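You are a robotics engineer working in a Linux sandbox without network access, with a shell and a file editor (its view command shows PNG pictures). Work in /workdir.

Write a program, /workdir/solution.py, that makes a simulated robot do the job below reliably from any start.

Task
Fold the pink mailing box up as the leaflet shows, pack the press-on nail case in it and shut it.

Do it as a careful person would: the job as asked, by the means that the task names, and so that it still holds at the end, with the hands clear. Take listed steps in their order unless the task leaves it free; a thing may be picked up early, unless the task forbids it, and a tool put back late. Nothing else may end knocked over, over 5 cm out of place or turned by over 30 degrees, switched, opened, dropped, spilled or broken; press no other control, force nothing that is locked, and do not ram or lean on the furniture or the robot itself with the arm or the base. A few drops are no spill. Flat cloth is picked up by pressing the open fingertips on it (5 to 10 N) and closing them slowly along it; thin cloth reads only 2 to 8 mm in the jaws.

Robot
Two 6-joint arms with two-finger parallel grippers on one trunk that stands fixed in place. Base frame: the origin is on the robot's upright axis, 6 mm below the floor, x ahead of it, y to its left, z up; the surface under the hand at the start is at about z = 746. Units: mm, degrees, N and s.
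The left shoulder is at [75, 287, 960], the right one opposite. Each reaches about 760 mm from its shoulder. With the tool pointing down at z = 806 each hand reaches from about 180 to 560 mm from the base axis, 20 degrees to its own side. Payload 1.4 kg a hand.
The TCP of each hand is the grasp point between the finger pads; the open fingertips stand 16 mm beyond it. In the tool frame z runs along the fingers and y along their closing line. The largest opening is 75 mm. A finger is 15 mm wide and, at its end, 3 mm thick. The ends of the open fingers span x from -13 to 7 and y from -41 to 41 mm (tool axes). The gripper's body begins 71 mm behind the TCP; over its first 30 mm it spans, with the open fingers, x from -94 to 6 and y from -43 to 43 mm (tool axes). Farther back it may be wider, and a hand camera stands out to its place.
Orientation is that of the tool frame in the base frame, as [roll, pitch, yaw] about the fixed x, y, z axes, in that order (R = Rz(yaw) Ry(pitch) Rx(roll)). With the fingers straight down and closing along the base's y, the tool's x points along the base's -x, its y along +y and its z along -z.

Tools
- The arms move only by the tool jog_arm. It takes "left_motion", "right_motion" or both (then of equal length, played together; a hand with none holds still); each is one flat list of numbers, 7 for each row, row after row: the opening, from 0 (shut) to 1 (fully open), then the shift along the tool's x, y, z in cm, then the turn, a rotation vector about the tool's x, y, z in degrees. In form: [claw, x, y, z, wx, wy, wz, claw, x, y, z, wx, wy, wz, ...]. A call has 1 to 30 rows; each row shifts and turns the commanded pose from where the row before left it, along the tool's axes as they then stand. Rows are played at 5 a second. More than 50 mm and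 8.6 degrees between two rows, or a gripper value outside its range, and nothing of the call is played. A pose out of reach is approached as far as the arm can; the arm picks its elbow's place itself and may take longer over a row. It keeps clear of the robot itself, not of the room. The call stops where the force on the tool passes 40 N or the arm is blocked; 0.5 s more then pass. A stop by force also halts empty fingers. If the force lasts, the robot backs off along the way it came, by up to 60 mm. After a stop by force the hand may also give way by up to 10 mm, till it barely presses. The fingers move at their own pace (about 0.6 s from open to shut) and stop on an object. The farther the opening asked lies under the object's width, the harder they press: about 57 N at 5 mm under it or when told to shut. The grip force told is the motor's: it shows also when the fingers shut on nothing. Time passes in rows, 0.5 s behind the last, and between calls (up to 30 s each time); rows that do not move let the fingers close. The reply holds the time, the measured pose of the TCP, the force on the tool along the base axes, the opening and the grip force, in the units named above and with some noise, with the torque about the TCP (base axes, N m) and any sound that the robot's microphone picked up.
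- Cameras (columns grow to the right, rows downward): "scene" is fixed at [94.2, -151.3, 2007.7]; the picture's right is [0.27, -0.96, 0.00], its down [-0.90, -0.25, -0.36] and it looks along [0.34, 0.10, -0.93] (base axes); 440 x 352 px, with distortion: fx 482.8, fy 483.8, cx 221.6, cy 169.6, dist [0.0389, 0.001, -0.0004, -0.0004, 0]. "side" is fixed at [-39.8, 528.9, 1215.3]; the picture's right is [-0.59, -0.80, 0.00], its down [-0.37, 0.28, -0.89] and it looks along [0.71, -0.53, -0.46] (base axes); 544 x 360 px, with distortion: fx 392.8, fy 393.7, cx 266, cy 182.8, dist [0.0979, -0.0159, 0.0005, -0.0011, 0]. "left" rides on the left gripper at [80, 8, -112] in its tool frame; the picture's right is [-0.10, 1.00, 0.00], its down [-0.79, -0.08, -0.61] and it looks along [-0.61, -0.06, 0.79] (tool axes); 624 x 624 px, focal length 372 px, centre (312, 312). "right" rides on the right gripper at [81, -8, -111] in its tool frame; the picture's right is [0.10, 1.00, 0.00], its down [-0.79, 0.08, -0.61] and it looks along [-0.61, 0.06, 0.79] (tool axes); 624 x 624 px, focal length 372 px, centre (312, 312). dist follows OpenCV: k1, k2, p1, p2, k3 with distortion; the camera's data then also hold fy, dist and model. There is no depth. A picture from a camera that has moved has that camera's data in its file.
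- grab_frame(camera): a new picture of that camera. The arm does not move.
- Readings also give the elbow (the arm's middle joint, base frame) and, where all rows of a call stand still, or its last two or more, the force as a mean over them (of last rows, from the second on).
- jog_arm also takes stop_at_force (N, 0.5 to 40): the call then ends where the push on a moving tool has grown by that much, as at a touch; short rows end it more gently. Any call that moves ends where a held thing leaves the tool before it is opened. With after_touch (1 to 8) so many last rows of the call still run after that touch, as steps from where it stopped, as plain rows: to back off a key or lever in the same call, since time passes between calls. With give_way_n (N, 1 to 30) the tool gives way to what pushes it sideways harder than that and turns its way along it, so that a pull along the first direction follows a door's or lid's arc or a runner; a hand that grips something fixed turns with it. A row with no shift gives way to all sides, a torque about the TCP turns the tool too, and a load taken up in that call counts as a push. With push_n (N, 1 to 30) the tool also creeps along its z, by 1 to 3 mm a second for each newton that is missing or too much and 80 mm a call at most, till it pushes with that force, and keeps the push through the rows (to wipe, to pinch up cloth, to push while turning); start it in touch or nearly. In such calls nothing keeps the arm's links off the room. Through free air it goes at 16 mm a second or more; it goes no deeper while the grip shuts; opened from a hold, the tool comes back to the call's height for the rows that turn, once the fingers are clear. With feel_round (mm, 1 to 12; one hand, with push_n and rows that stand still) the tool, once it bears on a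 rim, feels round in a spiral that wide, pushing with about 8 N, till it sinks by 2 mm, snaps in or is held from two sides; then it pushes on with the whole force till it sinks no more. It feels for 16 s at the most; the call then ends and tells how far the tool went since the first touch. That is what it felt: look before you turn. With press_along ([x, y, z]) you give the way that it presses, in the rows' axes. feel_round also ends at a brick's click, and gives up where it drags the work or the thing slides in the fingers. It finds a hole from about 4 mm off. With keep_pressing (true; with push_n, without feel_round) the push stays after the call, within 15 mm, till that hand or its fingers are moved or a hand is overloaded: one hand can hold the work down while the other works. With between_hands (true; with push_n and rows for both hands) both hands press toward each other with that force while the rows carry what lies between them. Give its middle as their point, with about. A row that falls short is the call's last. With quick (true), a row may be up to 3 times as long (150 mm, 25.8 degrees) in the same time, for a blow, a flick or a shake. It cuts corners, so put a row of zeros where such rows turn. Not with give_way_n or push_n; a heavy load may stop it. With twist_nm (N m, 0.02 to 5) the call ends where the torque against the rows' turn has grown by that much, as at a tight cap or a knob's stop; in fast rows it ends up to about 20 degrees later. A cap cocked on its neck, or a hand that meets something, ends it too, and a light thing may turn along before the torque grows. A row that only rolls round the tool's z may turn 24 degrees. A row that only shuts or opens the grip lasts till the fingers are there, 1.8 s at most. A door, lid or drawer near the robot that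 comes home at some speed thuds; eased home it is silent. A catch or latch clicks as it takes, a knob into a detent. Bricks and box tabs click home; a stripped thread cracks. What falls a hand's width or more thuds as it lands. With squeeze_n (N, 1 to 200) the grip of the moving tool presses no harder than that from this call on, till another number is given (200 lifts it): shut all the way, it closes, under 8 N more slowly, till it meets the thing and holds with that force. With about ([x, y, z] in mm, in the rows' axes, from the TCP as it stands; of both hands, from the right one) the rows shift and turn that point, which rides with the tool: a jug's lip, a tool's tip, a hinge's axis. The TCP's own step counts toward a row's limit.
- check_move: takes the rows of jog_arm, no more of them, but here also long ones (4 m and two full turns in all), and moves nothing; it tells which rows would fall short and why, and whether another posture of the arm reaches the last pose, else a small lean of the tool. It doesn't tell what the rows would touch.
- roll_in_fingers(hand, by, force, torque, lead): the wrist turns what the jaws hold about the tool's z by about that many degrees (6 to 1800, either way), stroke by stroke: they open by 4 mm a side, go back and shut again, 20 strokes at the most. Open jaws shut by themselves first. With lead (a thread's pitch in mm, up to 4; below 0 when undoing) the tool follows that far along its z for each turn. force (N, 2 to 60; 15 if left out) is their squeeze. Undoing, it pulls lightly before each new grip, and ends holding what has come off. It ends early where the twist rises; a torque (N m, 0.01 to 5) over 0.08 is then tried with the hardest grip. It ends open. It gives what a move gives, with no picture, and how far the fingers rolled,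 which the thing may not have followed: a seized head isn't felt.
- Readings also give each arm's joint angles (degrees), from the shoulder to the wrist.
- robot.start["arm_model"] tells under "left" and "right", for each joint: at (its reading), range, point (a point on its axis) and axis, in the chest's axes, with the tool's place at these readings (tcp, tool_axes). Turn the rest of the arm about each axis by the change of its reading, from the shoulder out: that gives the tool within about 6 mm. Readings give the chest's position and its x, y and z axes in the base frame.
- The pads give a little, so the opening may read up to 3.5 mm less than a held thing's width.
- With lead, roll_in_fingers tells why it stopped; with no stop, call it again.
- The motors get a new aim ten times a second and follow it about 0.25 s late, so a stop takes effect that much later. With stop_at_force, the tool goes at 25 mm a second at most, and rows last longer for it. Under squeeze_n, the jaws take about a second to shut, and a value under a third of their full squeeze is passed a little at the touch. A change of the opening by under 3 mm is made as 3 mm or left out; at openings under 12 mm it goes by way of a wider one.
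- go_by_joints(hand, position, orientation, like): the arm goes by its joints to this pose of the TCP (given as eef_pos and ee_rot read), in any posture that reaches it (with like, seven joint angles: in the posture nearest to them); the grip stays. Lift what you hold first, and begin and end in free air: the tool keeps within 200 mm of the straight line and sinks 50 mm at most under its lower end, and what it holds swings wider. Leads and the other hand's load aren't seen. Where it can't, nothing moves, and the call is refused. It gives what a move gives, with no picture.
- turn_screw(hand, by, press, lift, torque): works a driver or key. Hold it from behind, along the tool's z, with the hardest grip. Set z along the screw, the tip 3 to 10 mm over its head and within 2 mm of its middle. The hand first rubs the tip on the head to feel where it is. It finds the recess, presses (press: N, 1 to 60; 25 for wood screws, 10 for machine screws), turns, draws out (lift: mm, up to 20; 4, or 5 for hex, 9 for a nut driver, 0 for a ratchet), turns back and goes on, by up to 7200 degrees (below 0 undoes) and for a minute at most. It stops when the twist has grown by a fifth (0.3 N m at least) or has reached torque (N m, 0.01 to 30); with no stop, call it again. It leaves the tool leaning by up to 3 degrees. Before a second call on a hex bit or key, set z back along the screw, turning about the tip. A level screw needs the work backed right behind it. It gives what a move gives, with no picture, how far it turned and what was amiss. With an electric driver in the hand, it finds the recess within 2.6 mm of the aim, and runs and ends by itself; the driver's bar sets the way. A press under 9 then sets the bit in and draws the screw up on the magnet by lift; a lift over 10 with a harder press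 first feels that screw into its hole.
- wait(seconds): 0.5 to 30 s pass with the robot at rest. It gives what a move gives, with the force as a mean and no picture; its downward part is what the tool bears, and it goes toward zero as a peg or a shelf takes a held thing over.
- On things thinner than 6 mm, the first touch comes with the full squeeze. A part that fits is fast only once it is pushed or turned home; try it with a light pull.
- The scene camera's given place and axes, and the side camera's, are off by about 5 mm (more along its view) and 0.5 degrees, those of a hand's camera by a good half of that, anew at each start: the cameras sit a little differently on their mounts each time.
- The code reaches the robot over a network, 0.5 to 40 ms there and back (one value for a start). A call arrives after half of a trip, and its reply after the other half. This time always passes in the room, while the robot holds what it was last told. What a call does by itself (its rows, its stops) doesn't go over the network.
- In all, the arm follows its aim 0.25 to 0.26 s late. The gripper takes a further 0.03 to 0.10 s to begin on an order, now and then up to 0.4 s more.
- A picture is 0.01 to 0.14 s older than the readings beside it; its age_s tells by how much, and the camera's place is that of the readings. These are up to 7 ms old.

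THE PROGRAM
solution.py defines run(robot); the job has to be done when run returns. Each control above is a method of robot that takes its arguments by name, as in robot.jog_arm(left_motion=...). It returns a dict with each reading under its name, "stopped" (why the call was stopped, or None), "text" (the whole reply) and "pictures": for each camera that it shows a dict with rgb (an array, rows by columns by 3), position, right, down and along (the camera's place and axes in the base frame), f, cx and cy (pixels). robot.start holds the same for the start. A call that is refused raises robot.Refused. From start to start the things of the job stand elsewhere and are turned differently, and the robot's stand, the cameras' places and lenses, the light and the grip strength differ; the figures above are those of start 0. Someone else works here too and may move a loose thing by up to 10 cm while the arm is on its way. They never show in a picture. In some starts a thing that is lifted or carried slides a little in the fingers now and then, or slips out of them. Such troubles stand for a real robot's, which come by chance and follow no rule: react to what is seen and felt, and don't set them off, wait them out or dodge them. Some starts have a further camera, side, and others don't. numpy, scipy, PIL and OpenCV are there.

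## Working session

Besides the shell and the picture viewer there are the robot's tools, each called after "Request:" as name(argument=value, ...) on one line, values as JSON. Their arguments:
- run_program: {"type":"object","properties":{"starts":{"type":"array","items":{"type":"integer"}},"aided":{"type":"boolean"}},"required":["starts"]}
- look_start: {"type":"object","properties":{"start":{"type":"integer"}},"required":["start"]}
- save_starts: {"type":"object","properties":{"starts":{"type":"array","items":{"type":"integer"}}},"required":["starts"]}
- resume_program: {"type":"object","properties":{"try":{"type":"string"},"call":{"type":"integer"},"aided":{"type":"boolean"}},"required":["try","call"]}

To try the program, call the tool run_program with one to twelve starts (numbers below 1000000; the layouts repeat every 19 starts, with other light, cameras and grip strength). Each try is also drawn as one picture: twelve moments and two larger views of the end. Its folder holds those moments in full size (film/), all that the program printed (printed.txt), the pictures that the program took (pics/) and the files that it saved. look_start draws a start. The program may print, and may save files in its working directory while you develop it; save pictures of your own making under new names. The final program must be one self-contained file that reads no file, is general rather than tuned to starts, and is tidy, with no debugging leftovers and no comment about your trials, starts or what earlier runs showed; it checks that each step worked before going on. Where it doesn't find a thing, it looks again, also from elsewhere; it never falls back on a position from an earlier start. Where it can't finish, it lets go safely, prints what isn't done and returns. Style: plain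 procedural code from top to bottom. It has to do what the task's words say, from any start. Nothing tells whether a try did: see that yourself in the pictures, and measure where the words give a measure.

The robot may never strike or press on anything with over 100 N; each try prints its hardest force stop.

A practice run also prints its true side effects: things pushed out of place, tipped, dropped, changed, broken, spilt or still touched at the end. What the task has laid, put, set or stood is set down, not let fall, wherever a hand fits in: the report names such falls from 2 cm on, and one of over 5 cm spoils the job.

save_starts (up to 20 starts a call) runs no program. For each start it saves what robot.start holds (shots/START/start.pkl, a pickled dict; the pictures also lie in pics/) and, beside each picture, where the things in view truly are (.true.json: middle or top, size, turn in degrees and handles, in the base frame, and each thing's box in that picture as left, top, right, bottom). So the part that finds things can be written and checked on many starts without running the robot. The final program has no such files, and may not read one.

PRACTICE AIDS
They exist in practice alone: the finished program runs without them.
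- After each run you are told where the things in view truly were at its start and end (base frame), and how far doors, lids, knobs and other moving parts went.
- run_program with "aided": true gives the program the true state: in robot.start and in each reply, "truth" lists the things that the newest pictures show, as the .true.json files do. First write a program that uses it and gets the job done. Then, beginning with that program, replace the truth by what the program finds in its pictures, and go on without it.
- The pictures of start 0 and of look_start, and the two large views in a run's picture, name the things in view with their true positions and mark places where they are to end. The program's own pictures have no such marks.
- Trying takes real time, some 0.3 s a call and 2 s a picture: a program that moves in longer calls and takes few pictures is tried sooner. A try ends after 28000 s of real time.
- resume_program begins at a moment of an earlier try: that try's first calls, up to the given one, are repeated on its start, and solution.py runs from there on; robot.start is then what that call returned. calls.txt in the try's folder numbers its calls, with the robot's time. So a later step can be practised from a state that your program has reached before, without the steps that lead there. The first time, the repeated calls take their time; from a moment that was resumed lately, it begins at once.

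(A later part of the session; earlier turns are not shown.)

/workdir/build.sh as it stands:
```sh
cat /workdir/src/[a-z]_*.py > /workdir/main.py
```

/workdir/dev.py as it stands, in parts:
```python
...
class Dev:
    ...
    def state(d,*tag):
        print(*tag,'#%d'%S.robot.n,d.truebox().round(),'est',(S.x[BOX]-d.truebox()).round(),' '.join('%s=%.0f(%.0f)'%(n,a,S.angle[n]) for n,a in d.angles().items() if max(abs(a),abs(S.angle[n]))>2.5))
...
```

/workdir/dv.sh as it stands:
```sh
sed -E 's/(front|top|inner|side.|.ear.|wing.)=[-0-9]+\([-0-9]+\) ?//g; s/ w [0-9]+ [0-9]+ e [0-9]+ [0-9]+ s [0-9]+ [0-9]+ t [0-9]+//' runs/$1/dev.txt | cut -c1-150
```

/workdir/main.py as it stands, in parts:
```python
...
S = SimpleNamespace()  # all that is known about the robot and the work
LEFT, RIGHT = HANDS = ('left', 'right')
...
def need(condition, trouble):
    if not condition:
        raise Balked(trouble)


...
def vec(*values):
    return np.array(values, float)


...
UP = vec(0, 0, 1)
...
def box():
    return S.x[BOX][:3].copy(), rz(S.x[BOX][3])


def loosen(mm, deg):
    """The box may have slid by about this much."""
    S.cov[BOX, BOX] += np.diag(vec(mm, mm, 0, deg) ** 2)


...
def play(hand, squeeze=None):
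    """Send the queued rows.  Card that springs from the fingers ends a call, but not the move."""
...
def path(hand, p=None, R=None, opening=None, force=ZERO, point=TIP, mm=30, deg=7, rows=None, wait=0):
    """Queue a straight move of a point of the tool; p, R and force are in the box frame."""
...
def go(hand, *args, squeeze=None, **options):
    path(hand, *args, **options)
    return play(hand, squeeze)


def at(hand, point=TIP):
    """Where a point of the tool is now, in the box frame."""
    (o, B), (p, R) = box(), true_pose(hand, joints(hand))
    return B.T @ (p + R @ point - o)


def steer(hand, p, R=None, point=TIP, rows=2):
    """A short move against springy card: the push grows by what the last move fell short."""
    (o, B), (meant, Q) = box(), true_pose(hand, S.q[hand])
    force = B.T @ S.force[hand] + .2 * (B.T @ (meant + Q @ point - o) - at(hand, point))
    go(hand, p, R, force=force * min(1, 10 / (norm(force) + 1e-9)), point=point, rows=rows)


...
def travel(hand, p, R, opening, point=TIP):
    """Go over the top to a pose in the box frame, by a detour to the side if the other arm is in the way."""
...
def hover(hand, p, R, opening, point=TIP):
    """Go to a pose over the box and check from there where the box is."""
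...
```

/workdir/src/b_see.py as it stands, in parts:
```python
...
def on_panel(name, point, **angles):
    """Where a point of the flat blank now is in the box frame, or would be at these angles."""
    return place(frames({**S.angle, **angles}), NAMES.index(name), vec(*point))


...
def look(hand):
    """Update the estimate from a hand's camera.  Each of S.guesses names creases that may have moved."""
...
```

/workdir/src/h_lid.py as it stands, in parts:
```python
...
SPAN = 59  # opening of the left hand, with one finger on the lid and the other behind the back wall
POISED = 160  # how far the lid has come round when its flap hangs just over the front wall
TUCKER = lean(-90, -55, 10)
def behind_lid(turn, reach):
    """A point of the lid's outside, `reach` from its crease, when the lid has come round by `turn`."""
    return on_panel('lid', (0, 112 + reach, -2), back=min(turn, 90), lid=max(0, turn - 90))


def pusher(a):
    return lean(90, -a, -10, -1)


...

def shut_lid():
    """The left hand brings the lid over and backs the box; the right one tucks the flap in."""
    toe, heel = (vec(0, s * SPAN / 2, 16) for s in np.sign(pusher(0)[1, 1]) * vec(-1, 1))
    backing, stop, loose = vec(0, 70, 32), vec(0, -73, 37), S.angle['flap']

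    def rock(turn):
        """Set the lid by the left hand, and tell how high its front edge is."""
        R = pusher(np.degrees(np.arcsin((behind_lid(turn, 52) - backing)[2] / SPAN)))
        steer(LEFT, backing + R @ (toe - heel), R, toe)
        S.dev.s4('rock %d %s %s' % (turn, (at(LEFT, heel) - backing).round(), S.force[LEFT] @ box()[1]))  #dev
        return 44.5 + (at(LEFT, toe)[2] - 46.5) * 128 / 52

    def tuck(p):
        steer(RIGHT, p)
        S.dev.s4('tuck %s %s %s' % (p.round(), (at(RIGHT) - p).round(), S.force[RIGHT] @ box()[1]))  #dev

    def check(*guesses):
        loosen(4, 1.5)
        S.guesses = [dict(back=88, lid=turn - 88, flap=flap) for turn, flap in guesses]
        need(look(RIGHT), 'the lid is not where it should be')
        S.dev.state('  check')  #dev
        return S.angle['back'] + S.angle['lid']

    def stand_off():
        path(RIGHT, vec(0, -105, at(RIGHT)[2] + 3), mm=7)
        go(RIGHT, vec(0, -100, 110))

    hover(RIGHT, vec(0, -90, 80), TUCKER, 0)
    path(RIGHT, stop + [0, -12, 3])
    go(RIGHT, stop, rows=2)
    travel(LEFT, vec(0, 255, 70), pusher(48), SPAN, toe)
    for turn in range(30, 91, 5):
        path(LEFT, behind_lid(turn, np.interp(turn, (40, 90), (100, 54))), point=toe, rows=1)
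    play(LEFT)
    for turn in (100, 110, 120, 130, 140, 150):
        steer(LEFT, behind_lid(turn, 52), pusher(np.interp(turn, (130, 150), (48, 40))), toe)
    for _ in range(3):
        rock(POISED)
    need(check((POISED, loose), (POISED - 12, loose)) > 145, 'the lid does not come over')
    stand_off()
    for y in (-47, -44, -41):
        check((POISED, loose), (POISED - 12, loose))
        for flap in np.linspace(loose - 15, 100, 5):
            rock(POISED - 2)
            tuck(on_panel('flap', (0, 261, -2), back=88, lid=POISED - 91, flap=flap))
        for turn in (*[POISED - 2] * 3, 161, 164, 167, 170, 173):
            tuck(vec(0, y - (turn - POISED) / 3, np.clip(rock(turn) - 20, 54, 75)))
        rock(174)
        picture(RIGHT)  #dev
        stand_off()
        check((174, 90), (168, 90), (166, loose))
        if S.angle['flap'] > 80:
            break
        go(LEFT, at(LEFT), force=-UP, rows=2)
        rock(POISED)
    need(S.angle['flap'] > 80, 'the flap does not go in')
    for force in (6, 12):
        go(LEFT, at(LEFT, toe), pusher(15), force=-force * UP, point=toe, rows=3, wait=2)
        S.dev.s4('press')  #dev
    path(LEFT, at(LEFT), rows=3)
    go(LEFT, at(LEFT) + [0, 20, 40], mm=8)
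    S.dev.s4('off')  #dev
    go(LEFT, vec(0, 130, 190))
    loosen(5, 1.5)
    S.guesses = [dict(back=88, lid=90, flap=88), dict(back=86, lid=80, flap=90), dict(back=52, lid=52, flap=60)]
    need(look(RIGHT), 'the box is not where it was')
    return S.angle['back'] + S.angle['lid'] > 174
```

```bash
cd /workdir && cat src/e_shift.py src/f_fold.py src/g_case.py
```

```text
# ---------------------------------------------------------------- finding and shifting the work

MIDDLE = vec(0, 56, 0)  # of the flat blank
OUTLINE = whole([(64, -163), (127, -115), (127, 110), (116, 220), (65, 275)])


def frame_of(pose):
    return vec(*pose[:2], box()[0][2]), rz(pose[2])


def seen_from_box(pose, p, R=DOWN):
    """A tool pose that is given in the frame of a thing at (x, y, yaw), in the box frame."""
    (o, B), (origin, axes) = box(), frame_of(pose)
    return B.T @ (origin + axes @ p - o), B.T @ axes @ R


def views(hand, targets, count):
    """Poses, as unlike each other as may be, from which a hand's camera looks down on the targets."""
    poses = [(target - R @ vec(0, 0, 88), R) for target in targets
             for R in (rz(yaw) @ ry(tilt) @ rx(fan) @ DOWN
                       for yaw in range(0, 360, 30) for tilt in (-20, 15) for fan in (-25, 0, 25))]
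    poses = [(p, R, q) for p, R in poses for q, margin in [posture(hand, p, R)] if margin > 8 and room(hand, q) > 25]
    chosen = sorted(poses, key=lambda pose: norm((pose[2] - PARKED)[4:]) + 60 * pose[1][2, 0])[:1]
    while poses and len(chosen) < count:
        chosen.append(max(poses, key=lambda pose: min(norm((pose[2] - q) * [1, 1, 1, 1, 1, .5]) for _, _, q in chosen)))
    return [pose[:2] for pose in chosen]


def pictures_of_table():
    """The scene camera's picture with the arms aside, then the hand cameras' from here and there."""
    for hand in HANDS:
        park(hand)
    yield picture('scene')
    for hand in (RIGHT, LEFT):
        for x, y in ((380, 250), (520, 250), (500, 60), (350, 60)):
            p, R = seen_from_box((x, y * SIDE[hand], 0), 200 * UP, stick(180, (x - 420) / 6))
            if room(hand, posture(hand, p, R)[0]) > 25:
                travel(hand, p, R, 75)
                yield picture(hand)
        park(hand)


def locate_box():
    """Find the box afresh: first from afar, then from near."""
    for cam in pictures_of_table():
        if find_box(cam):
            if S.edges is NO_EDGES:
                S.edges = find_edges(cam)
            hand = LEFT if box()[0][1] > 0 else RIGHT
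            park(OTHER[hand])
            for p, R in views(hand, [ZERO, MIDDLE, 2 * MIDDLE], 2):
                travel(hand, p + (S.height - 120) * UP, R, 75)
                if look(hand):
                    return True
    return False


def survey(hand):
    """Look the blank over from several sides, which shows the arm's errors."""
    park(OTHER[hand])
    seen = []
    for p, R in views(hand, block([0], (-60, 60, 160), [0]), 5):
        travel(hand, p, R, 75)
        seen.append(look(hand))
    return sum(seen) >= len(seen) - 1


def fitted(pose, support, extent):
    """The pose, shifted a little if need be to keep `support` on the table and `extent` off what stands behind."""
    shifts = block(range(-40, 41, 4), range(-80, 81, 4), [0])
    cost = ((shifts / [30, 70, 1]) ** 2).sum(1)
    for (normal, offset), points in zip(S.edges, (support, extent)):
        gap = (pose + shifts)[:, :2] @ normal + (np.array(points) @ rz(pose[2])[:2, :2].T @ normal).min() - offset
        cost += ((30 - gap).clip(0) / 15) ** 2
    return pose + shifts[cost.argmin()]


# ---------------------------------------------------------------- folding

# Panels that are raised from the table: a point on the crease, heading of the free edge, width
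FLAPS = {'sideL': ((-86.5, 0), 180, 43), 'sideR': ((86.5, 0), 0, 43), 'inner': ((0, -119), -90, 41),
         'wingL': ((-82, 190), 180, 34), 'wingR': ((82, 190), 0, 34), 'flap': ((0, 240), 90, 35)}
FANS = (0, 10, -10, 20, -20, 30, -30)
PIN = vec(0, 0, -22)  # the force that holds the card on the table


def springback(angle):
    """Where a crease comes to rest after it was bent this far."""
    return max(0, .6 * angle - 9)


def fold_ways(name):
    p, out, _ = FLAPS[name]
    return [(hand, (fan, flip), abs(fan) / 6, [(vec(*p, CARD), lean(out, a, fan, flip)) for a in (-4, 20, 42)])
            for hand in HANDS for fan in FANS for flip in (1, -1)]


def fold(name, goal, most):
    """Bend a flap, by at most `most`, until it stands at `goal` by itself.

    One fingertip pins the card inside the crease; the other takes the flap's edge and rocks up with it.
    """
    hand, (fan, flip) = lone_way(fold_ways(name))
    p, out, span = FLAPS[name]
    crease, outward = vec(*p, CARD), vec(cos(out), sin(out), 0)
    upright = lean(out, 0, fan, flip)

    def tool(a):
        return lean(out, a, fan, flip)

    def toe(opening):
        return vec(-6 * np.sign(upright[2, 0]) * bool(fan), -np.sign(upright[:, 1] @ outward) * opening / 2, 16)

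    def pin(inside, opening):
        path(hand, crease - inside * outward + 50 * UP, upright, opening, point=toe(opening), wait=2)
        path(hand, crease - inside * outward + 2 * UP, point=toe(opening), mm=12, wait=2)
        go(hand, crease - inside * outward - UP, force=PIN, point=toe(opening), rows=3)
        return at(hand, toe(width(hand)))

    def rock(a, expected, opening, squeeze=None, wait=0):
        p = vec(*pinned[:2], at(hand, toe(width(hand)))[2])
        go(hand, p, tool(a), opening, PIN, toe(expected), deg=3, wait=wait, squeeze=squeeze)
        S.dev.add('%.0f/%.0f' % (S.dev.angles()[name], width(hand)))  #dev
        return width(hand)

    def outer_load():
        lever = read_pose(hand)[1] @ toe(width(hand)) / 1000
        torque = S.reply[hand + '_torque'] - np.cross(lever, S.reply[hand + '_wrist_force'])
        return torque @ box()[1] @ np.cross(outward, UP) * 1000 / width(hand)

    hover(hand, crease + 55 * UP, upright, 75)
    margin = 2
    for _ in range(8):
        angle = S.angle[name]
        S.dev.flush('  %s %s fan%d est %.0f true %.0f' % (name, hand[0], fan, angle, S.dev.angles()[name]))  #dev
        if angle >= goal:
            break
        S.guesses = [{name: guess} for guess in np.linspace(angle, springback(105 if angle < 35 else most), 3)]
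        if angle < 35:  # pinch the flap from crease to edge and rock it up
            gap, a = span * cos(angle) + 1, 0
            pinned = pin(margin, gap + 8)
            S.dev.add(str((at(hand, toe(width(hand))) - crease) @ np.c_[outward, UP]))  #dev
            while angle < 8 and a > -8 and outer_load() < 4:
                a -= 1 if a else 2
                rock(a, width(hand), None)
            S.dev.add('L%.0f' % outer_load())  #dev
            gripped = rock(a, rock(a, gap, 0, 7, 3), 0, 14, 3)
            margin = np.clip(margin + .6 * (gap - 1 - gripped), -1, 5)
            if rock(15, gripped - 1, 0) > gap - 11:
                rock(42, width(hand) - 2, 0)
            go(hand, at(hand, toe(width(hand))), None, span + 13, -3 * UP, toe(span + 13), rows=3, wait=2)
        else:  # pin farther in and close the fingers, which lays the flap over
            inside = min(span + 10 if most > 165 else 36, 69 - span * cos(angle))
            pinned = pin(inside, 75)
            gap = inside + span * cos(angle)
            for a in [a for a in (-1, 8, 16, 24, 35) if a < most - 95]:
                gap = rock(a, gap - 4, inside * cos(a) - 3, 8, 3 if a < 0 else 1)
            radius = min(span - 6, inside * sin(35) + 2)
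            for bend in [bend for bend in (135, 150, 163, 178) if bend <= most]:
                reach = vec(inside + radius * cos(bend) + 1.5 * sin(bend), radius * sin(bend) - 1.5 * cos(bend) - 1.5)
                rock(min(35, atan2(reach[1], reach[0])), norm(reach), norm(reach) - 2, 11, 2)
            go(hand, at(hand, toe(width(hand))), tool(30), 75, -4 * UP, toe(75), rows=6, wait=1)
        path(hand, at(hand) + 35 * UP)
        go(hand, crease + 55 * UP, upright, 75)
        loosen(5, 2)
        need(look(hand), 'the box is not where it was')
    return S.angle[name] >= goal


def longest_way(ways, stations):
    """The hand and choice that follow a thing through most of these poses, and through how many."""
    scores = np.minimum.accumulate(rate(ways, *map(np.array, zip(*map(frame_of, stations)))), 1)
    best = ((scores > -2).sum(1) + scores.clip(-2).mean(1) / 20 + scores[:, 0] / 1000).argmax()
    return *ways[best][:2], (scores[best] > -2).sum()


def handle_ways():
    """Pinches on the raised flaps, by which the box can be drawn along."""
    ways = []
    for name, ((x, y), out, _) in FLAPS.items():
        if S.angle[name] > 35 and name != 'inner':
            p = on_panel(name, (x + 17 * cos(out), y + 17 * sin(out), CARD / 2))
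            for a in (S.angle[name] - 91, max(-1, S.angle[name] - 91)):
                cost = (a + 91 - S.angle[name]) / 5 + 5 * (y > 0)
                ways += [(hand, (p, R), cost + abs(fan) / 6, [(p, R)]) for hand in HANDS for fan in FANS
                         for flip in (1, -1) for R in [lean(out, a, fan, flip)]]
    return ways


def raise_handle():
    """Fold up the flap that is best reached where the blank lies; a side, if it can be."""
    name = max(('sideL', 'sideR', 'flap', 'wingL', 'wingR'),
               key=lambda name: rate(fold_ways(name), *box()).max() - {'s': 0, 'f': 9, 'w': 15}[name[0]])
    return fold(name, 40, 150)


def bring_box(pose, support, extent=OUTLINE):
    """Slide the box to where the next step is best done."""
    goal = fitted(pose, support, extent)
    for _ in range(6):
        start = S.x[BOX][[0, 1, 3]]
        turn = wrap(goal[2] - start[2])
        if abs(turn) < 5 and norm((goal - start)[:2]) < 15:
            return
        a, b = (pose + rz(pose[2]) @ MIDDLE for pose in (start, vec(*goal[:2], start[2] + turn)))
        middles = np.linspace(a, b, int(max(abs(turn) / 4, norm((b - a)[:2]) / 12)) + 2)[1:-1]
        stations = [start, *(fitted(m - rz(m[2]) @ MIDDLE, [(0, 0), (0, 170)], OUTLINE) for m in middles), goal]
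        ways = handle_ways()
        need(ways, 'no flap stands up')
        hand, (p, R), count = longest_way(ways, stations)
        need(count > 1, 'the box is out of reach')
        park(OTHER[hand])
        hover(hand, p + 55 * UP, R, 50)
        if norm(S.x[BOX][:2] - start[:2]) > 25:
            continue
        path(hand, p, mm=14)
        go(hand, opening=0, wait=4, squeeze=25)
        S.dev.add('w%.1f' % width(hand))  #dev
        for station in stations[1:count]:
            S.x[BOX][[0, 1, 3]] = station
            path(hand, p, R, rows=1)
        go(hand, p, R, wait=2)
        go(hand, opening=50, wait=2)
        go(hand, p + 55 * UP)
        loosen(5, 2 + abs(turn) / 30)
        need(look(hand), 'the box is not where it was')
        S.dev.flush('  drew %s %d/%d %s' % (hand[0], count, len(stations), p)); S.dev.state('   to', goal)  #dev
    raise Balked('the box does not slide')


def stick_ways(hand, points, yaws):
    return [(hand, stick(yaw, tilt), .3 * i + abs(tilt - 21) / 5, [(vec(*p), stick(yaw, tilt)) for p in points])
            for i, yaw in enumerate(yaws) for tilt in (21, 30)]


def hold(hand, p, R, opening):
    """Press the fingertips on the card and keep them there."""
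    hover(hand, p + 55 * UP, R, opening)
    path(hand, p + UP, mm=12, wait=1)
    go(hand, p - UP, force=PIN, rows=3)
    go(hand, at(hand), force=PIN, rows=1)


def hold_ways(end):
    return stick_ways(LEFT if end > 0 else RIGHT, [(0, end * 95, CARD)], [end * yaw for yaw in (90, 120, 150, 180)])


def ear(side, end):
    return ('bear' if end > 0 else 'fear') + ('R' if side > 0 else 'L')


# The sweeping fingertip's way round the back right corner: x, y, turn of the tool, opening, push, rows
SWEEP = ((126, 101, 35, 0, (0, 0), 4), (102, 101, 35, 0, (0, 0), 2), (76, 100, 35, 0, (1.5, 0), 3),
         (71, 95, 32, 14, (1.5, 1), 1), (67, 89, 26, 28, (1, 1.5), 1), (65, 82, 19, 42, (.5, 2), 1),
         (64, 75, 12, 56, (0, 2), 1), (63, 62, 0, 60, (0, 2), 2), (62, 45, 0, 60, (-1, 2), 3),
         (62, 45, 0, 51, (-1, 2), 1), (62, 44, 0, 42, (0, 0), 1))


def ear_ways(side, end):
    ways = stick_ways(LEFT if end > 0 else RIGHT, [(side * 84, end * 38, 22)], [end * yaw for yaw in (90, 80, 100, 110)])
    for _, R, _, poses in ways:
        poses += [(vec(side * x, end * 101, 21), rz(35 * side * end) @ R) for x in (126, 76)]
    return ways


def fold_ear(side, end):
    """Sweep an ear round its crease with one finger, then pinch it flat against its side."""
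    name = ear(side, end)
    hand, R = best_way(ear_ways(side, end))

    def toe(opening):
        return vec(0, -side * np.sign(R[0, 1]) * opening / 2, 16)

    corner = vec(side, end, 1)
    hover(hand, corner * [126, 101, 70], rz(35 * side * end) @ R, 0)
    S.guesses = [{name: guess} for guess in (0, 25, 50, 70, 90)]
    for x, y, turn, opening, push, rows in SWEEP:
        path(hand, corner * [x, y, 21], rz(turn * side * end) @ R, opening, -corner * [*push, 0], toe(opening), rows=rows)
    for opening in (34, 26, 18, 10):
        path(hand, vec(side * (88 - opening / 2), end * 36, 22), None, opening, rows=1)
    go(hand, opening=0, wait=3, squeeze=25)
    S.dev.add('max %.0f side %.0f w %.0f' % (S.dev.angles()[name], S.dev.angles()['side' + name[-1]], width(hand)))  #dev
    for opening in (16, 28, 40, 52):
        path(hand, vec(side * 88, end * 38, 22), None, opening, rows=1)
    path(hand, vec(side * 88, end * 42, 85), mm=12)
    go(hand, vec(side * 30, end * 55, 95))
    loosen(1.5, .7)
    need(look(hand), 'the box is not where it was')
    S.dev.flush('  %s est %.0f true %.0f' % (name, S.angle[name], S.dev.angles()[name]))  #dev


def fold_ears(end):
    """Fold in the two back ears (end 1) or front ears (end -1), while a hand holds the other end down."""
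    holder, R = lone_way(hold_ways(-end))
    hold(holder, vec(0, -end * 95, CARD), R, 75)
    for side in (-1, 1):
        if S.angle[ear(side, end)] < 83:
            fold_ear(side, end)
    park(OTHER[holder])
    park(holder)
    return min(S.angle[ear(side, end)] for side in (-1, 1)) >= 83


DOUBLED = dict(front=90, top=90, inner=90, sideL=89, sideR=89, fearL=90, fearR=90)
SPRUNG = dict(front=50, top=25, inner=65, sideL=66, sideR=66, fearL=90, fearR=90)


def fold_front():
    """Raise the front wall, turn it in over the ears and press its tabs home."""
    x, outer_toe = -48, vec(6, 0, 16)

    def brace(opening):
        return outer_toe - [0, opening / 2, 0]

    def toe(opening):
        return outer_toe + [0, opening / 2, 0]

    def tool(a):
        return lean(-90, a, 25)

    # The left hand pins the floor with one finger; its other finger waits outside the right side.
    park(RIGHT)
    hover(LEFT, vec(39, 20, 70), lean(0, 2, -30, -1), 75, brace(75))
    path(LEFT, vec(39, 20, 5), point=brace(75), mm=12, wait=1)
    go(LEFT, vec(39, 20, 2), point=brace(75), force=.9 * PIN, rows=3)

    # The right hand goes under the raised inner wall and lifts the front wall by it.
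    hover(RIGHT, vec(x, -180, 40), tool(-45), 0)
    S.guesses = [{name: S.angle[name] for name in DOUBLED}, SPRUNG, {**SPRUNG, 'top': 0, 'inner': 40}, DOUBLED]
    path(RIGHT, vec(x, -175, 4), point=toe(0))
    path(RIGHT, vec(x, -140, 4), point=toe(0), mm=8)
    for f in np.linspace(0, 102, 22)[1:]:
        r, a, opening = (np.interp(f, (0, 30, 60, 100), v) for v in ((71, 63, 60, 62), (-45, -42, -32, -20), (0, 0, 20, 52)))
        path(RIGHT, vec(x, -69 - r * cos(f), 1.5 + r * sin(f)), tool(a), opening, point=toe(opening), rows=1)
    play(RIGHT)
    S.dev.s2('arc')  #dev

    # With the right side set upright, its ear stops the wall, and the inner wall is pressed over.
    go(LEFT, at(LEFT, brace(75)), None, 49, .9 * PIN, brace(52), rows=3, wait=3, squeeze=10)
    for y, z, force in ((-54, 65, (0, 2, -2)), (-44, 65, (0, 3, -2)), (-38, 58, (0, 3, -5))):
        path(RIGHT, vec(x, y, z), force=vec(*force), point=toe(52), rows=2)
    play(RIGHT)
    for force in np.linspace(10, 14, 12):
        z = at(RIGHT, toe(52))[2]
        S.dev.s2('over %.0f' % z)  #dev
        if z < 34:
            break
        go(RIGHT, vec(x, -38, z), force=vec(0, 1, -force), point=toe(52), rows=2, wait=15)
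    need(z < 34, 'the inner wall does not go over the ears')
    path(RIGHT, vec(x, -44, 22), tool(-14), 44, -9 * UP, toe(44), rows=4, wait=2)
    go(RIGHT, vec(x, -48, 13), tool(-8), 30, vec(0, -1, -5), toe(30), rows=4, wait=2, squeeze=15)
    go(RIGHT, vec(x, -63, 10), tool(-4), 0, rows=3, wait=6, squeeze=40)
    S.dev.s2('pinch')  #dev
    go(LEFT, at(LEFT), opening=70, rows=3, wait=2, squeeze=30)
    go(LEFT, at(LEFT) + [10, 35, 70])
    go(RIGHT, at(RIGHT), tool(0), 0, -2 * UP, rows=2, wait=5, squeeze=60)
    S.dev.s2('pinch')  #dev
    need(5 < width(RIGHT) < 20, 'the front wall is not doubled')
    S.angle.update(DOUBLED, top=57, inner=121)
    S.guesses = [{}]
    loosen(4, 1.5)
    S.dev.mark('pinched')  #dev
    return press_tabs_home()


def press_tabs_home():
    """While the right hand keeps the wall doubled, the left fingertips bear on its inner top edge."""
    def bear(force, wait=3):
        go(LEFT, vec(62, -61, at(LEFT)[2]), force=-force * UP, rows=3, wait=wait)
        S.dev.s2('press %s' % at(LEFT).round(), LEFT)  #dev
        need(at(LEFT)[2] > 22, 'the fingers have missed the front wall')

    look(LEFT)
    travel(LEFT, vec(62, -61, 80), rx(-12) @ ry(4) @ stick(-120, 0), 18)
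    S.guesses, S.clicked = [DOUBLED, SPRUNG], False
    go(LEFT, vec(62, -61, 50), mm=10)
    bear(8)
    for force in (20, 24, 27, 28):
        bear(force)
        for opening in (13, 0):  # eased, the tabs sink to the floor; pinched, they slide to their slots
            if not S.clicked:
                go(RIGHT, opening=opening, wait=5, squeeze=force - 8)
                S.dev.s2('  pinch')  #dev
        if S.clicked:
            break
    go(RIGHT, opening=30, wait=4, squeeze=30)
    bear(28, 10)
    path(LEFT, at(LEFT), rows=5)
    go(LEFT, vec(65, -10, 100))
    park(LEFT)
    go(RIGHT, at(RIGHT) + 65 * UP, opening=40, mm=15)
    loosen(4, 1.5)
    hover(RIGHT, vec(20, -50, 100), lean(-90, 0, 25), 75)
    return S.clicked and S.angle['front'] > 82


# ---------------------------------------------------------------- the case

GRIP = vec(0, 0, 8)  # where the fingertips go, in the case's frame


def note_case(case):
    """Keep the case's pose, and leave it out of the looks at the box."""
    p = seen_from_box(case, ZERO)[0]
    S.case, S.packed = case, abs(p[0]) < 45 and abs(p[1]) < 45 and S.angle['front'] > 80
    origin, axes = frame_of(case)
    S.cargo = [origin + block((-.5, .5), (-.5, .5), (0, 1)) * (CASE + 4) @ axes.T]


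def locate_case():
    for cam in pictures_of_table():
        case = find_case(cam, *WORKSPACE)
        if case is not None:
            return note_case(case)
    raise Balked('the case is nowhere to be seen')


def hover_over_case(hand, p, R, opening):
    """Go to a pose in the case's frame, till a look from there shows the case where it is expected."""
    park(OTHER[hand])
    for move in (travel, go, go, go):
        move(hand, *seen_from_box(S.case, p, R), opening)
        case = find_case(picture(hand), S.case[:2], 190)
        need(case is not None, 'the case is not where it was')
        case[2] = S.case[2] + wrap(case[2] - S.case[2], 180)
        shift = case - S.case
        note_case(case)
        print('  case', hand[0], '%.2f' % S.dev.score, shift, S.dev.case_error())  #dev
        if norm(shift) < 15:
            return
        need(posture(hand, *seen_from_box(case, p, R))[1] > 0, 'the case has moved out of reach')
    raise Balked('the case does not keep still')


def grip_ways():
    return [(hand, R, abs(fan) / 8 + abs(a) / 2, [(GRIP, R), (GRIP + 55 * UP, R)]) for hand in HANDS
            for fan in range(-40, 41, 10) for a in (0, 6, -6) for flip in (1, -1) for R in [lean(90, a, fan, flip)]]


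def shift_case(keep_clear, reach):
    """Slide the case away from these points, and if asked into reach.  False if it lies well as it is."""
    spots = frame_of(S.case)[0] + block(range(-200, 201, 10), range(-200, 201, 10), [0])
    offsets = np.abs((keep_clear - spots[:, None]) @ rz(S.case[2]))[..., :2] - CASE[:2] / 2
    lack = (25 - offsets.max(-1).min(-1)).clip(0)
    for normal, offset in S.edges:
        lack += (min(offset + 80, S.case[:2] @ normal) - spots[:, :2] @ normal).clip(0)
    if reach:
        lack += (5 - rate(grip_ways(), spots, rz(S.case[2])).max(0)).clip(0)
    if lack[len(spots) // 2] < 4:
        return False
    spot = spots[(10 * cv2.blur(lack.reshape(41, 41), (3, 3)).ravel() + norm(spots[:, :2] - S.case[:2])).argmin()]

    def stations():
        return np.linspace(S.case, [*spot[:2], S.case[2]], int(norm(spot[:2] - S.case[:2]) / 12) + 2)

    ways = [(hand, (p, R), tilt / 10, [(p, R)]) for hand in HANDS for p in block((-28, 0, 28), [0], CASE[2:])
            for yaw in range(0, 360, 15) for tilt in (22, 35, 45) for R in [stick(yaw, tilt)]]
    hand, (p, R), count = longest_way(ways, stations())
    print('  shift case', S.case, spot, hand, count, p)  #dev
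    need(count > 1, 'the case is out of reach')
    hover_over_case(hand, p + 40 * UP, R, 14)
    poses = [seen_from_box(station, p, R) for station in stations()[:count]]
    path(hand, poses[0][0] + 2 * UP, poses[0][1], mm=12)
    for pose in 2 * poses[:1] + poses + 2 * poses[-1:]:
        path(hand, *pose, force=-4 * UP, rows=1)
    path(hand, rows=2, wait=1)
    go(hand, poses[-1][0] + 50 * UP)
    locate_case()
    return True


def clear_the_table():
    """Get the case out of the way of the blank and of the hands that fold it."""
    locate_case()
    start = S.x[BOX][[0, 1, 3]]
    start[2] = HOME[2] + wrap(start[2] - HOME[2])
    blank = np.c_[SAMPLES[::8, 1:3], np.zeros(len(SAMPLES[::8]))] - MIDDLE
    middles = np.linspace(start + rz(start[2]) @ MIDDLE, HOME + rz(HOME[2]) @ MIDDLE, 12)
    swept = [frame_of(pose)[0] + blank @ rz(pose[2]).T for pose in middles]
    hands = frame_of(HOME)[0] + block((-110, -60, -10), (-180, -230), [0]) @ rz(HOME[2]).T
    return not all(shift_case(np.concatenate(swept + [hands]), False) for _ in range(2))


def pack_case():
    """Take the case across its width and set it down in the middle of the box."""
    locate_case()
    if S.packed:
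        return True
    card = place(frames(S.angle, *box()), SAMPLES[::5, 0].astype(int), np.c_[SAMPLES[::5, 1:3], np.zeros(len(SAMPLES[::5]))])
    need(not all(shift_case(card, True) for _ in range(3)), 'the case cannot be brought into reach')
    ways, (o, B) = grip_ways(), box()
    inside = np.array([rate(ways, o, B @ rz(turn)) for turn in (0, 180)])
    best = np.minimum(rate(ways, *frame_of(S.case)), inside.max(0) + 3).argmax()
    hand, R = ways[best][:2]
    grip = GRIP + R @ [0, 0, 6] * [1, 1, 0]
    hover_over_case(hand, grip + 32 * UP, R, 75)
    p, turn = seen_from_box(S.case, grip)[0], rz(180 * inside[:, best].argmax())
    path(hand, *seen_from_box(S.case, grip + 24 * UP, R))
    path(hand, p, mm=10, wait=1)
    go(hand, opening=0, wait=5, squeeze=20)
    need(abs(width(hand) - CASE[1]) < 6, 'the case is not in the fingers')
    S.cargo, S.carrier, goal = [], hand, turn @ grip + [0, 6, CARD]
    path(hand, p + 58 * UP, mm=20)
    path(hand, goal + 55 * UP, turn @ R, mm=25)
    path(hand, goal, mm=10)
    go(hand, goal, force=-3 * UP, rows=2, wait=1)
    need(at(hand)[2] < goal[2] + 10, 'the case does not go down into the box')
    S.carrier = None
    path(hand, opening=72, rows=2, wait=3)
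    go(hand, goal + 70 * UP, mm=20)
    loosen(3, 1)
    locate_case()
    return S.packed
```

```bash
cd /workdir && sh dv.sh 080_start9 | tail -130 | cut -c1-130 | awk 'NR<=125'
```

```text
  case r 1.00 [-5.9  6.7  2. ] [-1.1 -2.7  2. ]
  MARK s14 409
  done packing the case #409 [407.   7. 730.  15.] est [ 2. -2.  2.  1.] flap=49(50) 
  MARK s15 423
  done raising the lid #423 [408.   1. 730.  16.] est [-2. -4.  2. -0.] back=34(33) flap=49(49) 
  look 425 r 0.96 278 [ 5.1  1.3  0.7  0.1  0.  -0.1]
  rock 160 [ 0. -2.  2.] [-0.5 -2.1 -2.1] | b 91 l 61 f 49 [410.  -4. 730.  14.]
  rock 160 [ 0. -2.  1.] [-0.3 -1.8 -2.7] | b 91 l 63 f 49 [410.  -3. 730.  14.]
  rock 160 [ 1. -3.  1.] [-0.3 -1.5 -3. ] | b 91 l 64 f 49 [410.  -3. 730.  14.]
  look 438 r 0.86 170 [ 4.5 -2.   0.   0.   0.1 -0.9]
  check #438 [410.  -3. 730.  14.] est [ 4. -1.  1.  0.] back=91(90) lid=64(65) flap=49(48) 
  look 440 r 0.87 74 [-0.6  0.9 -0.9 -0.1  0.1  0.3]
  check #440 [410.  -3. 730.  14.] est [4. 0. 1. 1.] back=91(86) lid=64(70) flap=49(45) 
  rock 158 [-2. -1. -1.] [-0.3 -1.  -3.3] | b 91 l 65 f 49 [410.  -3. 730.  14.]
  tuck [  0. -69.  94.] [-1.  1.  1.] [0.6 0.2 0.3] | b 91 l 65 f 49 [410.  -3. 730.  14.]
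  rock 158 [-1. -1. -1.] [ 0.1 -0.8 -3. ] | b 91 l 65 f 49 [410.  -3. 730.  14.]
  tuck [  0. -68.  88.] [-1.  0.  1.] [0.7 0.  0.1] | b 91 l 66 f 52 [410.  -3. 730.  14.]
  rock 158 [ 0.  1. -2.] [ 0.2 -0.7 -2.7] | b 91 l 66 f 52 [410.  -3. 730.  14.]
  tuck [  0. -65.  82.] [-1. -2. -2.] [ 1.  -0.1 -0. ] | b 91 l 69 f 52 [410.  -1. 730.  14.]
  rock 158 [-0.  2. -4.] [ 0.2 -0.9 -2.2] | b 91 l 69 f 52 [410.  -1. 730.  14.]
  tuck [  0. -61.  78.] [ 3. -3.  2.] [1.3 0.2 0.3] | b 90 l 70 f 54 [410.   1. 730.  15.]
  rock 158 [-0.  2. -4.] [ 0.3 -1.3 -1.3] | b 90 l 70 f 54 [410.   1. 730.  15.]
  tuck [  0. -55.  75.] [ 3. -4.  1.] [ 0.7  0.7 -0.1] | b 88 l 72 f 66 [410.   1. 730.  15.]
  rock 158 [-0.  2. -3.] [ 0.3 -1.8 -0.4] | b 88 l 72 f 66 [410.   1. 730.  15.]
  tuck [  0. -46.  67.] [ 3. -7.  1.] [ 0.1  1.4 -0.3] | b 85 l 78 f 82 [410.   1. 730.  15.]
  rock 158 [-1.  3. -4.] [ 0.4 -2.3  0.4] | b 85 l 78 f 82 [410.   1. 730.  15.]
  tuck [  0. -46.  64.] [-1. -6. -1.] [-0.5  2.8 -0.5] | b 85 l 79 f 90 [410.   2. 730.  15.]
  rock 158 [ 1.  4. -3.] [ 0.6 -2.8  1.4] | b 85 l 78 f 90 [411.   3. 730.  14.]
  tuck [  0. -46.  66.] [-7. -1. -3.] [-0.2  3.6 -0.4] | b 85 l 76 f 99 [411.   3. 730.  14.]
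  rock 161 [ 3.  4. -2.] [ 0.4 -3.5  2.1] | b 85 l 78 f 99 [412.   3. 730.  13.]
  tuck [  0. -47.  64.] [-1. -0. -1.] [1.2 3.8 0.2] | b 85 l 78 f 99 [412.   3. 730.  13.]
  rock 164 [ 2.  2. -0.] [-0.2 -4.2  2.5] | b 85 l 78 f 101 [411.   2. 730.  13.]
  tuck [  0. -48.  64.] [ 1. -1. -1.] [1.3 4.  0.5] | b 85 l 78 f 100 [411.   2. 730.  13.]
  rock 167 [-0. -2.  4.] [-0.6 -4.7  2.4] | b 85 l 78 f 108 [411.  -1. 732.  13.]
  tuck [  0. -49.  68.] [ 3. -1.  2.] [1.1 4.5 0.8] | b 85 l 76 f 107 [411.  -4. 730.  13.]
  rock 170 [-0. -2.  6.] [-0.4 -4.3  1.4] | b 85 l 76 f 107 [411.  -4. 730.  13.]
  tuck [  0. -50.  69.] [ 3. -1.  2.] [0.4 4.7 0.4] | b 85 l 76 f 107 [411.  -4. 730.  13.]
  rock 173 [-0. -2.  8.] [-0.1 -4.  -0.1] | b 86 l 76 f 107 [411.  -4. 730.  13.]
  tuck [  0. -51.  66.] [ 2. -1.  1.] [-0.2  5.1 -0. ] | b 86 l 76 f 105 [411.  -4. 730.  13.]
  rock 174 [ 0. -1.  8.] [-0.  -3.6 -2.1] | b 85 l 78 f 106 [411.  -4. 730.  13.]
  look 470 r 0.92 22 [ 2.4 -3.  -0.1 -0.  -0.  -0.5]
  check #470 [412.  -7. 730.  13.] est [4. 1. 1. 1.] back=90(89) lid=75(79) flap=62(51) 
  rock 160 [-2.  3. -0.] [-0.3  0.2 -1.8] | b 84 l 72 f 61 [414. -10. 730.  13.]
  look 473 r 0.69 44 [ 1.  -3.1 -0.3 -0.  -0.  -0. ]
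  check #473 [414. -10. 730.  13.] est [3. 1. 1. 1.] back=84(86) lid=72(72) flap=61(45) 
  rock 158 [-2.  6. -1.] [ 0.2 -0.4 -1.8] | b 84 l 71 f 61 [414. -10. 730.  13.]
  tuck [  0. -69.  94.] [-2. -1. -3.] [-0.1  0.1 -0.2] | b 84 l 71 f 61 [414. -10. 730.  13.]
  rock 158 [0. 1. 2.] [ 0.6 -1.5 -1.4] | b 84 l 68 f 61 [417. -13. 730.  14.]
  tuck [  0. -68.  88.] [-1.  0. -0.] [0.3 0.2 0.3] | b 83 l 69 f 66 [417. -13. 730.  14.]
  rock 158 [0. 1. 1.] [ 0.5 -1.9 -1.8] | b 83 l 69 f 66 [417. -13. 730.  14.]
  tuck [  0. -65.  82.] [-0. -0.  2.] [0.5 0.2 0.4] | b 84 l 70 f 70 [417. -11. 730.  14.]
  rock 158 [-0.  1.  1.] [ 0.4 -2.1 -2.1] | b 84 l 70 f 70 [417. -11. 730.  14.]
  tuck [  0. -61.  78.] [ 0. -1.  1.] [0.5 0.3 0.1] | b 84 l 71 f 74 [417.  -8. 730.  14.]
  rock 158 [-0.  1.  1.] [ 0.4 -2.4 -2.4] | b 84 l 71 f 75 [417.  -8. 730.  14.]
  tuck [  0. -55.  75.] [ 0. -2.  1.] [0.5 0.6 0.1] | b 84 l 71 f 85 [417.  -8. 730.  14.]
  rock 158 [-0.  1.  1.] [ 0.4 -2.6 -2.6] | b 84 l 71 f 85 [417.  -8. 730.  14.]
  tuck [  0. -43.  75.] [ 3. -6. -2.] [ 0.4  1.  -0.1] | b 84 l 71 f 103 [417.  -8. 730.  14.]
  rock 158 [-0.  1.  1.] [ 0.5 -2.8 -2.8] | b 84 l 71 f 104 [417.  -8. 730.  14.]
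  tuck [  0. -43.  75.] [ 2. -4. -0.] [-0.1  2.2  0.2] | b 84 l 71 f 107 [417.  -8. 730.  14.]
  rock 158 [-0.  1.  1.] [ 0.5 -3.  -3.1] | b 84 l 71 f 107 [417.  -8. 730.  14.]
  tuck [  0. -43.  75.] [-1. -1. -1.] [-0.5  2.9  0.4] | b 84 l 71 f 111 [417.  -8. 730.  14.]
  rock 161 [-0.  1.  1.] [ 0.6 -3.3 -3.3] | b 84 l 72 f 115 [417.  -8. 730.  14.]
  tuck [  0. -44.  74.] [-2. -0.  0.] [-0.2  3.2  0.5] | b 84 l 73 f 114 [417.  -8. 730.  14.]
  rock 164 [0. 2. 2.] [ 0.7 -3.4 -3.6] | b 84 l 74 f 117 [417.  -8. 730.  14.]
  tuck [  0. -45.  69.] [-3. -0. -4.] [0.2 3.3 0.6] | b 85 l 76 f 114 [416.  -6. 730.  13.]
  rock 167 [-0.  2.  1.] [ 0.7 -3.9 -3.8] | b 86 l 76 f 114 [416.  -6. 730.  13.]
  tuck [  0. -46.  60.] [-1. -1.  0.] [0.5 3.8 1.4] | b 85 l 79 f 112 [416.  -5. 730.  13.]
  rock 170 [1. 1. 3.] [ 0.6 -4.2 -4. ] | b 87 l 78 f 117 [416.  -5. 730.  13.]
  tuck [  0. -47.  59.] [-1. -1. -1.] [0.7 4.  1.4] | b 86 l 79 f 114 [416.  -5. 730.  13.]
  rock 173 [ 0. -0.  3.] [ 0.6 -4.5 -4.5] | b 90 l 76 f 120 [416.  -5. 730.  13.]
  tuck [  0. -48.  54.] [-0. -1.  0.] [0.8 4.2 1.6] | b 89 l 79 f 119 [416.  -5. 730.  13.]
  rock 174 [ 1. -2.  3.] [ 0.6 -4.6 -5. ] | b 91 l 77 f 123 [416.  -6. 730.  13.]
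  look 503 r 0.78 21 [ 3.6  0.5  0.   0.  -0.  -0.7]
  check #503 [418.  -9. 730.  13.] est [2. 1. 1. 0.] back=90(92) lid=79(81) flap=96(49) 
  rock 160 [-5.  6. -5.] [-0.  -0.1 -1.1] | b 86 l 82 f 91 [420. -12. 730.  14.]
  look 506 r 0.70 19 [ 2.8 -1.6  0.  -0.  -0.  -0.2]
Trouble with shutting the lid: the lid is not where it should be
  trouble #506 [420. -12. 730.  14.] est [ 0.  4.  1. -0.] back=86(92) lid=82(81) flap=91(49) 
end | b 86 l 82 f 91 [420. -12. 730.  14.]
```

```bash
cd /workdir && ls runs/080_start9 | head -50; ls runs/080_start9/pics | tail -12; cat v2.py; cat v.py
```

```text
calls.txt
dev.txt
film
film.png
log.pkl
look411.jpg
look411.pkl
look413.jpg
look413.pkl
look423.jpg
look423.pkl
look425.jpg
look425.pkl
look438.jpg
look438.pkl
look440.jpg
look440.pkl
look470.jpg
look470.pkl
look473.jpg
look473.pkl
look503.jpg
look503.pkl
look506.jpg
look506.pkl
pics
printed.txt
s14.pkl
s15.pkl
solution.py
529_right.json
529_right.png
532_right.json
532_right.png
560_right.json
560_right.png
562_right.json
562_right.png
565_right.json
565_right.png
567_right.json
567_right.png
import sys,glob,cv2,numpy as np
run=sys.argv[1]; ims=[]
for a in sys.argv[2:]:
    if a.isdigit(): im=cv2.imread('runs/%s/look%03d.jpg'%(run,int(a)))[124:]
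    else:
        x=sorted(glob.glob('runs/%s/pics/*.png'%run))[int(a)]; im=cv2.imread(x)
        if 'left' in x or 'right' in x: im=im[::-1,::-1][124:]
    ims.append(cv2.resize(im,(im.shape[1]*420//im.shape[0],420)))
cv2.imwrite('tmp/a.png',np.hstack(ims))
import sys,glob,cv2,numpy as np
run,n=sys.argv[1],int(sys.argv[2]); skip=int(sys.argv[3]) if len(sys.argv)>3 else 0
f=sorted(glob.glob('runs/%s/pics/*.png'%run)); f=f[len(f)-n-skip:len(f)-skip]; ims=[]
for x in f:
    im=cv2.imread(x)
    if 'left' in x or 'right' in x: im=im[::-1,::-1][124:]
    ims.append(cv2.resize(im,(im.shape[1]*400//im.shape[0],400)))
print([x.split('/')[-1] for x in f])
c=2 if n in(2,4) else 3
ims=[cv2.resize(i,(500,400)) for i in ims]; ims+=[ims[0]*0]*(-len(ims)%c)
cv2.imwrite('tmp/a.png',np.vstack([np.hstack(ims[i:i+c]) for i in range(0,len(ims),c)]))
```

```bash
cd /workdir && python3 v2.py 080_start9 438 440 -4
```

```text
(no output)
```

View /workdir/tmp/a.png

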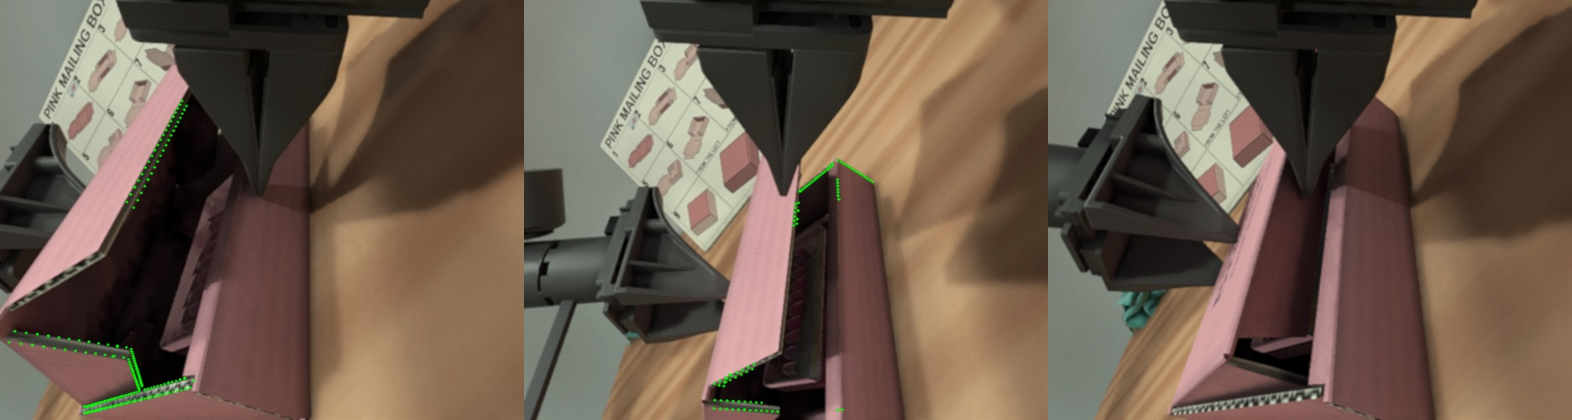

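```bash
cd /workdir && python3 - <<'EOF'
s=open('src/h_lid.py').read()
i=s.index('def shut_lid')
s=s[:i]+'''def shut_lid():
    """The left hand brings the lid over and backs the box; the right one tucks the flap in."""
    toe, heel = (vec(0, s * SPAN / 2, 16) for s in np.sign(pusher(0)[1, 1]) * vec(-1, 1))
    backing, stop, loose, x = vec(0, 70, 32), vec(0, -73, 37), S.angle['flap'], -15

    def caliper(turn):
        R = pusher(np.degrees(np.arcsin((behind_lid(turn, 52) - backing)[2] / SPAN)))
        return backing + R @ (toe - heel), R

    def tuck(turn, p):
        go(LEFT, *caliper(turn), force=vec(0, -1 - (S.force[RIGHT] @ box()[1])[1], -3), point=toe, rows=1)
        steer(RIGHT, p)
        S.dev.s4('tuck %s %s %s L %s' % (p.round(), (at(RIGHT) - p).round(), S.force[RIGHT] @ box()[1], (at(LEFT, heel) - backing).round()))  #dev

    def check(*guesses):
        loosen(3, 1)
        S.guesses = [dict(back=87, lid=turn - 87, flap=flap) for turn, flap in guesses]
        need(look(RIGHT), 'the lid is not where it should be')
        S.dev.state('  check')  #dev
        return S.angle['back'] + S.angle['lid']

    def stand_off():
        path(RIGHT, vec(x, -105, at(RIGHT)[2] + 2), mm=7)
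        go(RIGHT, vec(-45, -100, 100))

    hover(RIGHT, vec(0, -90, 80), TUCKER, 0)
    path(RIGHT, stop + [0, -12, 3])
    go(RIGHT, stop, rows=2)
    travel(LEFT, vec(0, 255, 70), pusher(48), SPAN, toe)
    for turn in range(30, 91, 5):
        path(LEFT, behind_lid(turn, np.interp(turn, (40, 90), (100, 54))), point=toe, rows=1)
    play(LEFT)
    for turn in (100, 110, 120, 130, 140, 150):
        steer(LEFT, behind_lid(turn, 52), pusher(np.interp(turn, (130, 150), (48, 40))), toe)
    for _ in range(3):
        steer(LEFT, *caliper(POISED), toe)
    need(check((POISED, loose), (POISED - 12, loose)) > 145, 'the lid does not come over')
    stand_off()
    check((POISED, loose), (POISED - 12, loose))
    for extra in (0, 3, 6):
        path(RIGHT, on_panel('flap', (x, 259, -15)))
        for p in np.linspace(on_panel('flap', (x, 259, -3)), (x, extra - 52, 72), 5):
            tuck(POISED - 2, p)
        tuck(POISED - 2, p)
        check((POISED - 2, 100), (POISED + 3, 85), (POISED - 2, loose))
        for turn, y, z in ((158, -52, 72), (158, -52, 72), (161, -52, 67), (164, -53, 61), (167, -55, 55), (171, -57, 51), (173, -57, 51)):
            tuck(turn, vec(x, y + extra, z))
        check((168, 98), (163, 105), (165, loose))  #dev
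        stand_off()
        S.dev.s4('off')  #dev
        go(LEFT, *caliper(POISED - 5), force=vec(0, -1, -2), point=toe, rows=4, wait=2)
        turn = check((170, 90), (POISED - 3, loose + 10))
        if turn > 163:
            break
    need(turn > 163, 'the flap does not go in')
    path(RIGHT, vec(0, -70, 90))
    path(RIGHT, behind_lid(turn, 115) + 4 * UP)
    for z in (62, 55, 49, 45, 45, 45):
        steer(RIGHT, vec(0, -46, z))
        S.dev.s4('press %s %s' % (at(RIGHT).round(), S.force[RIGHT] @ box()[1]))  #dev
    go(LEFT, at(LEFT) + [0, 40, 40], mm=15)
    path(RIGHT, at(RIGHT) + [0, -3, 12], mm=4)
    go(RIGHT, vec(-45, -100, 100))
    return check((180, 90), (170, 90), (105, loose)) > 176
'''
open('src/h_lid.py','w').write(s)
EOF
sh build.sh && python3 -c "import main"
```

```text
(no output)
```

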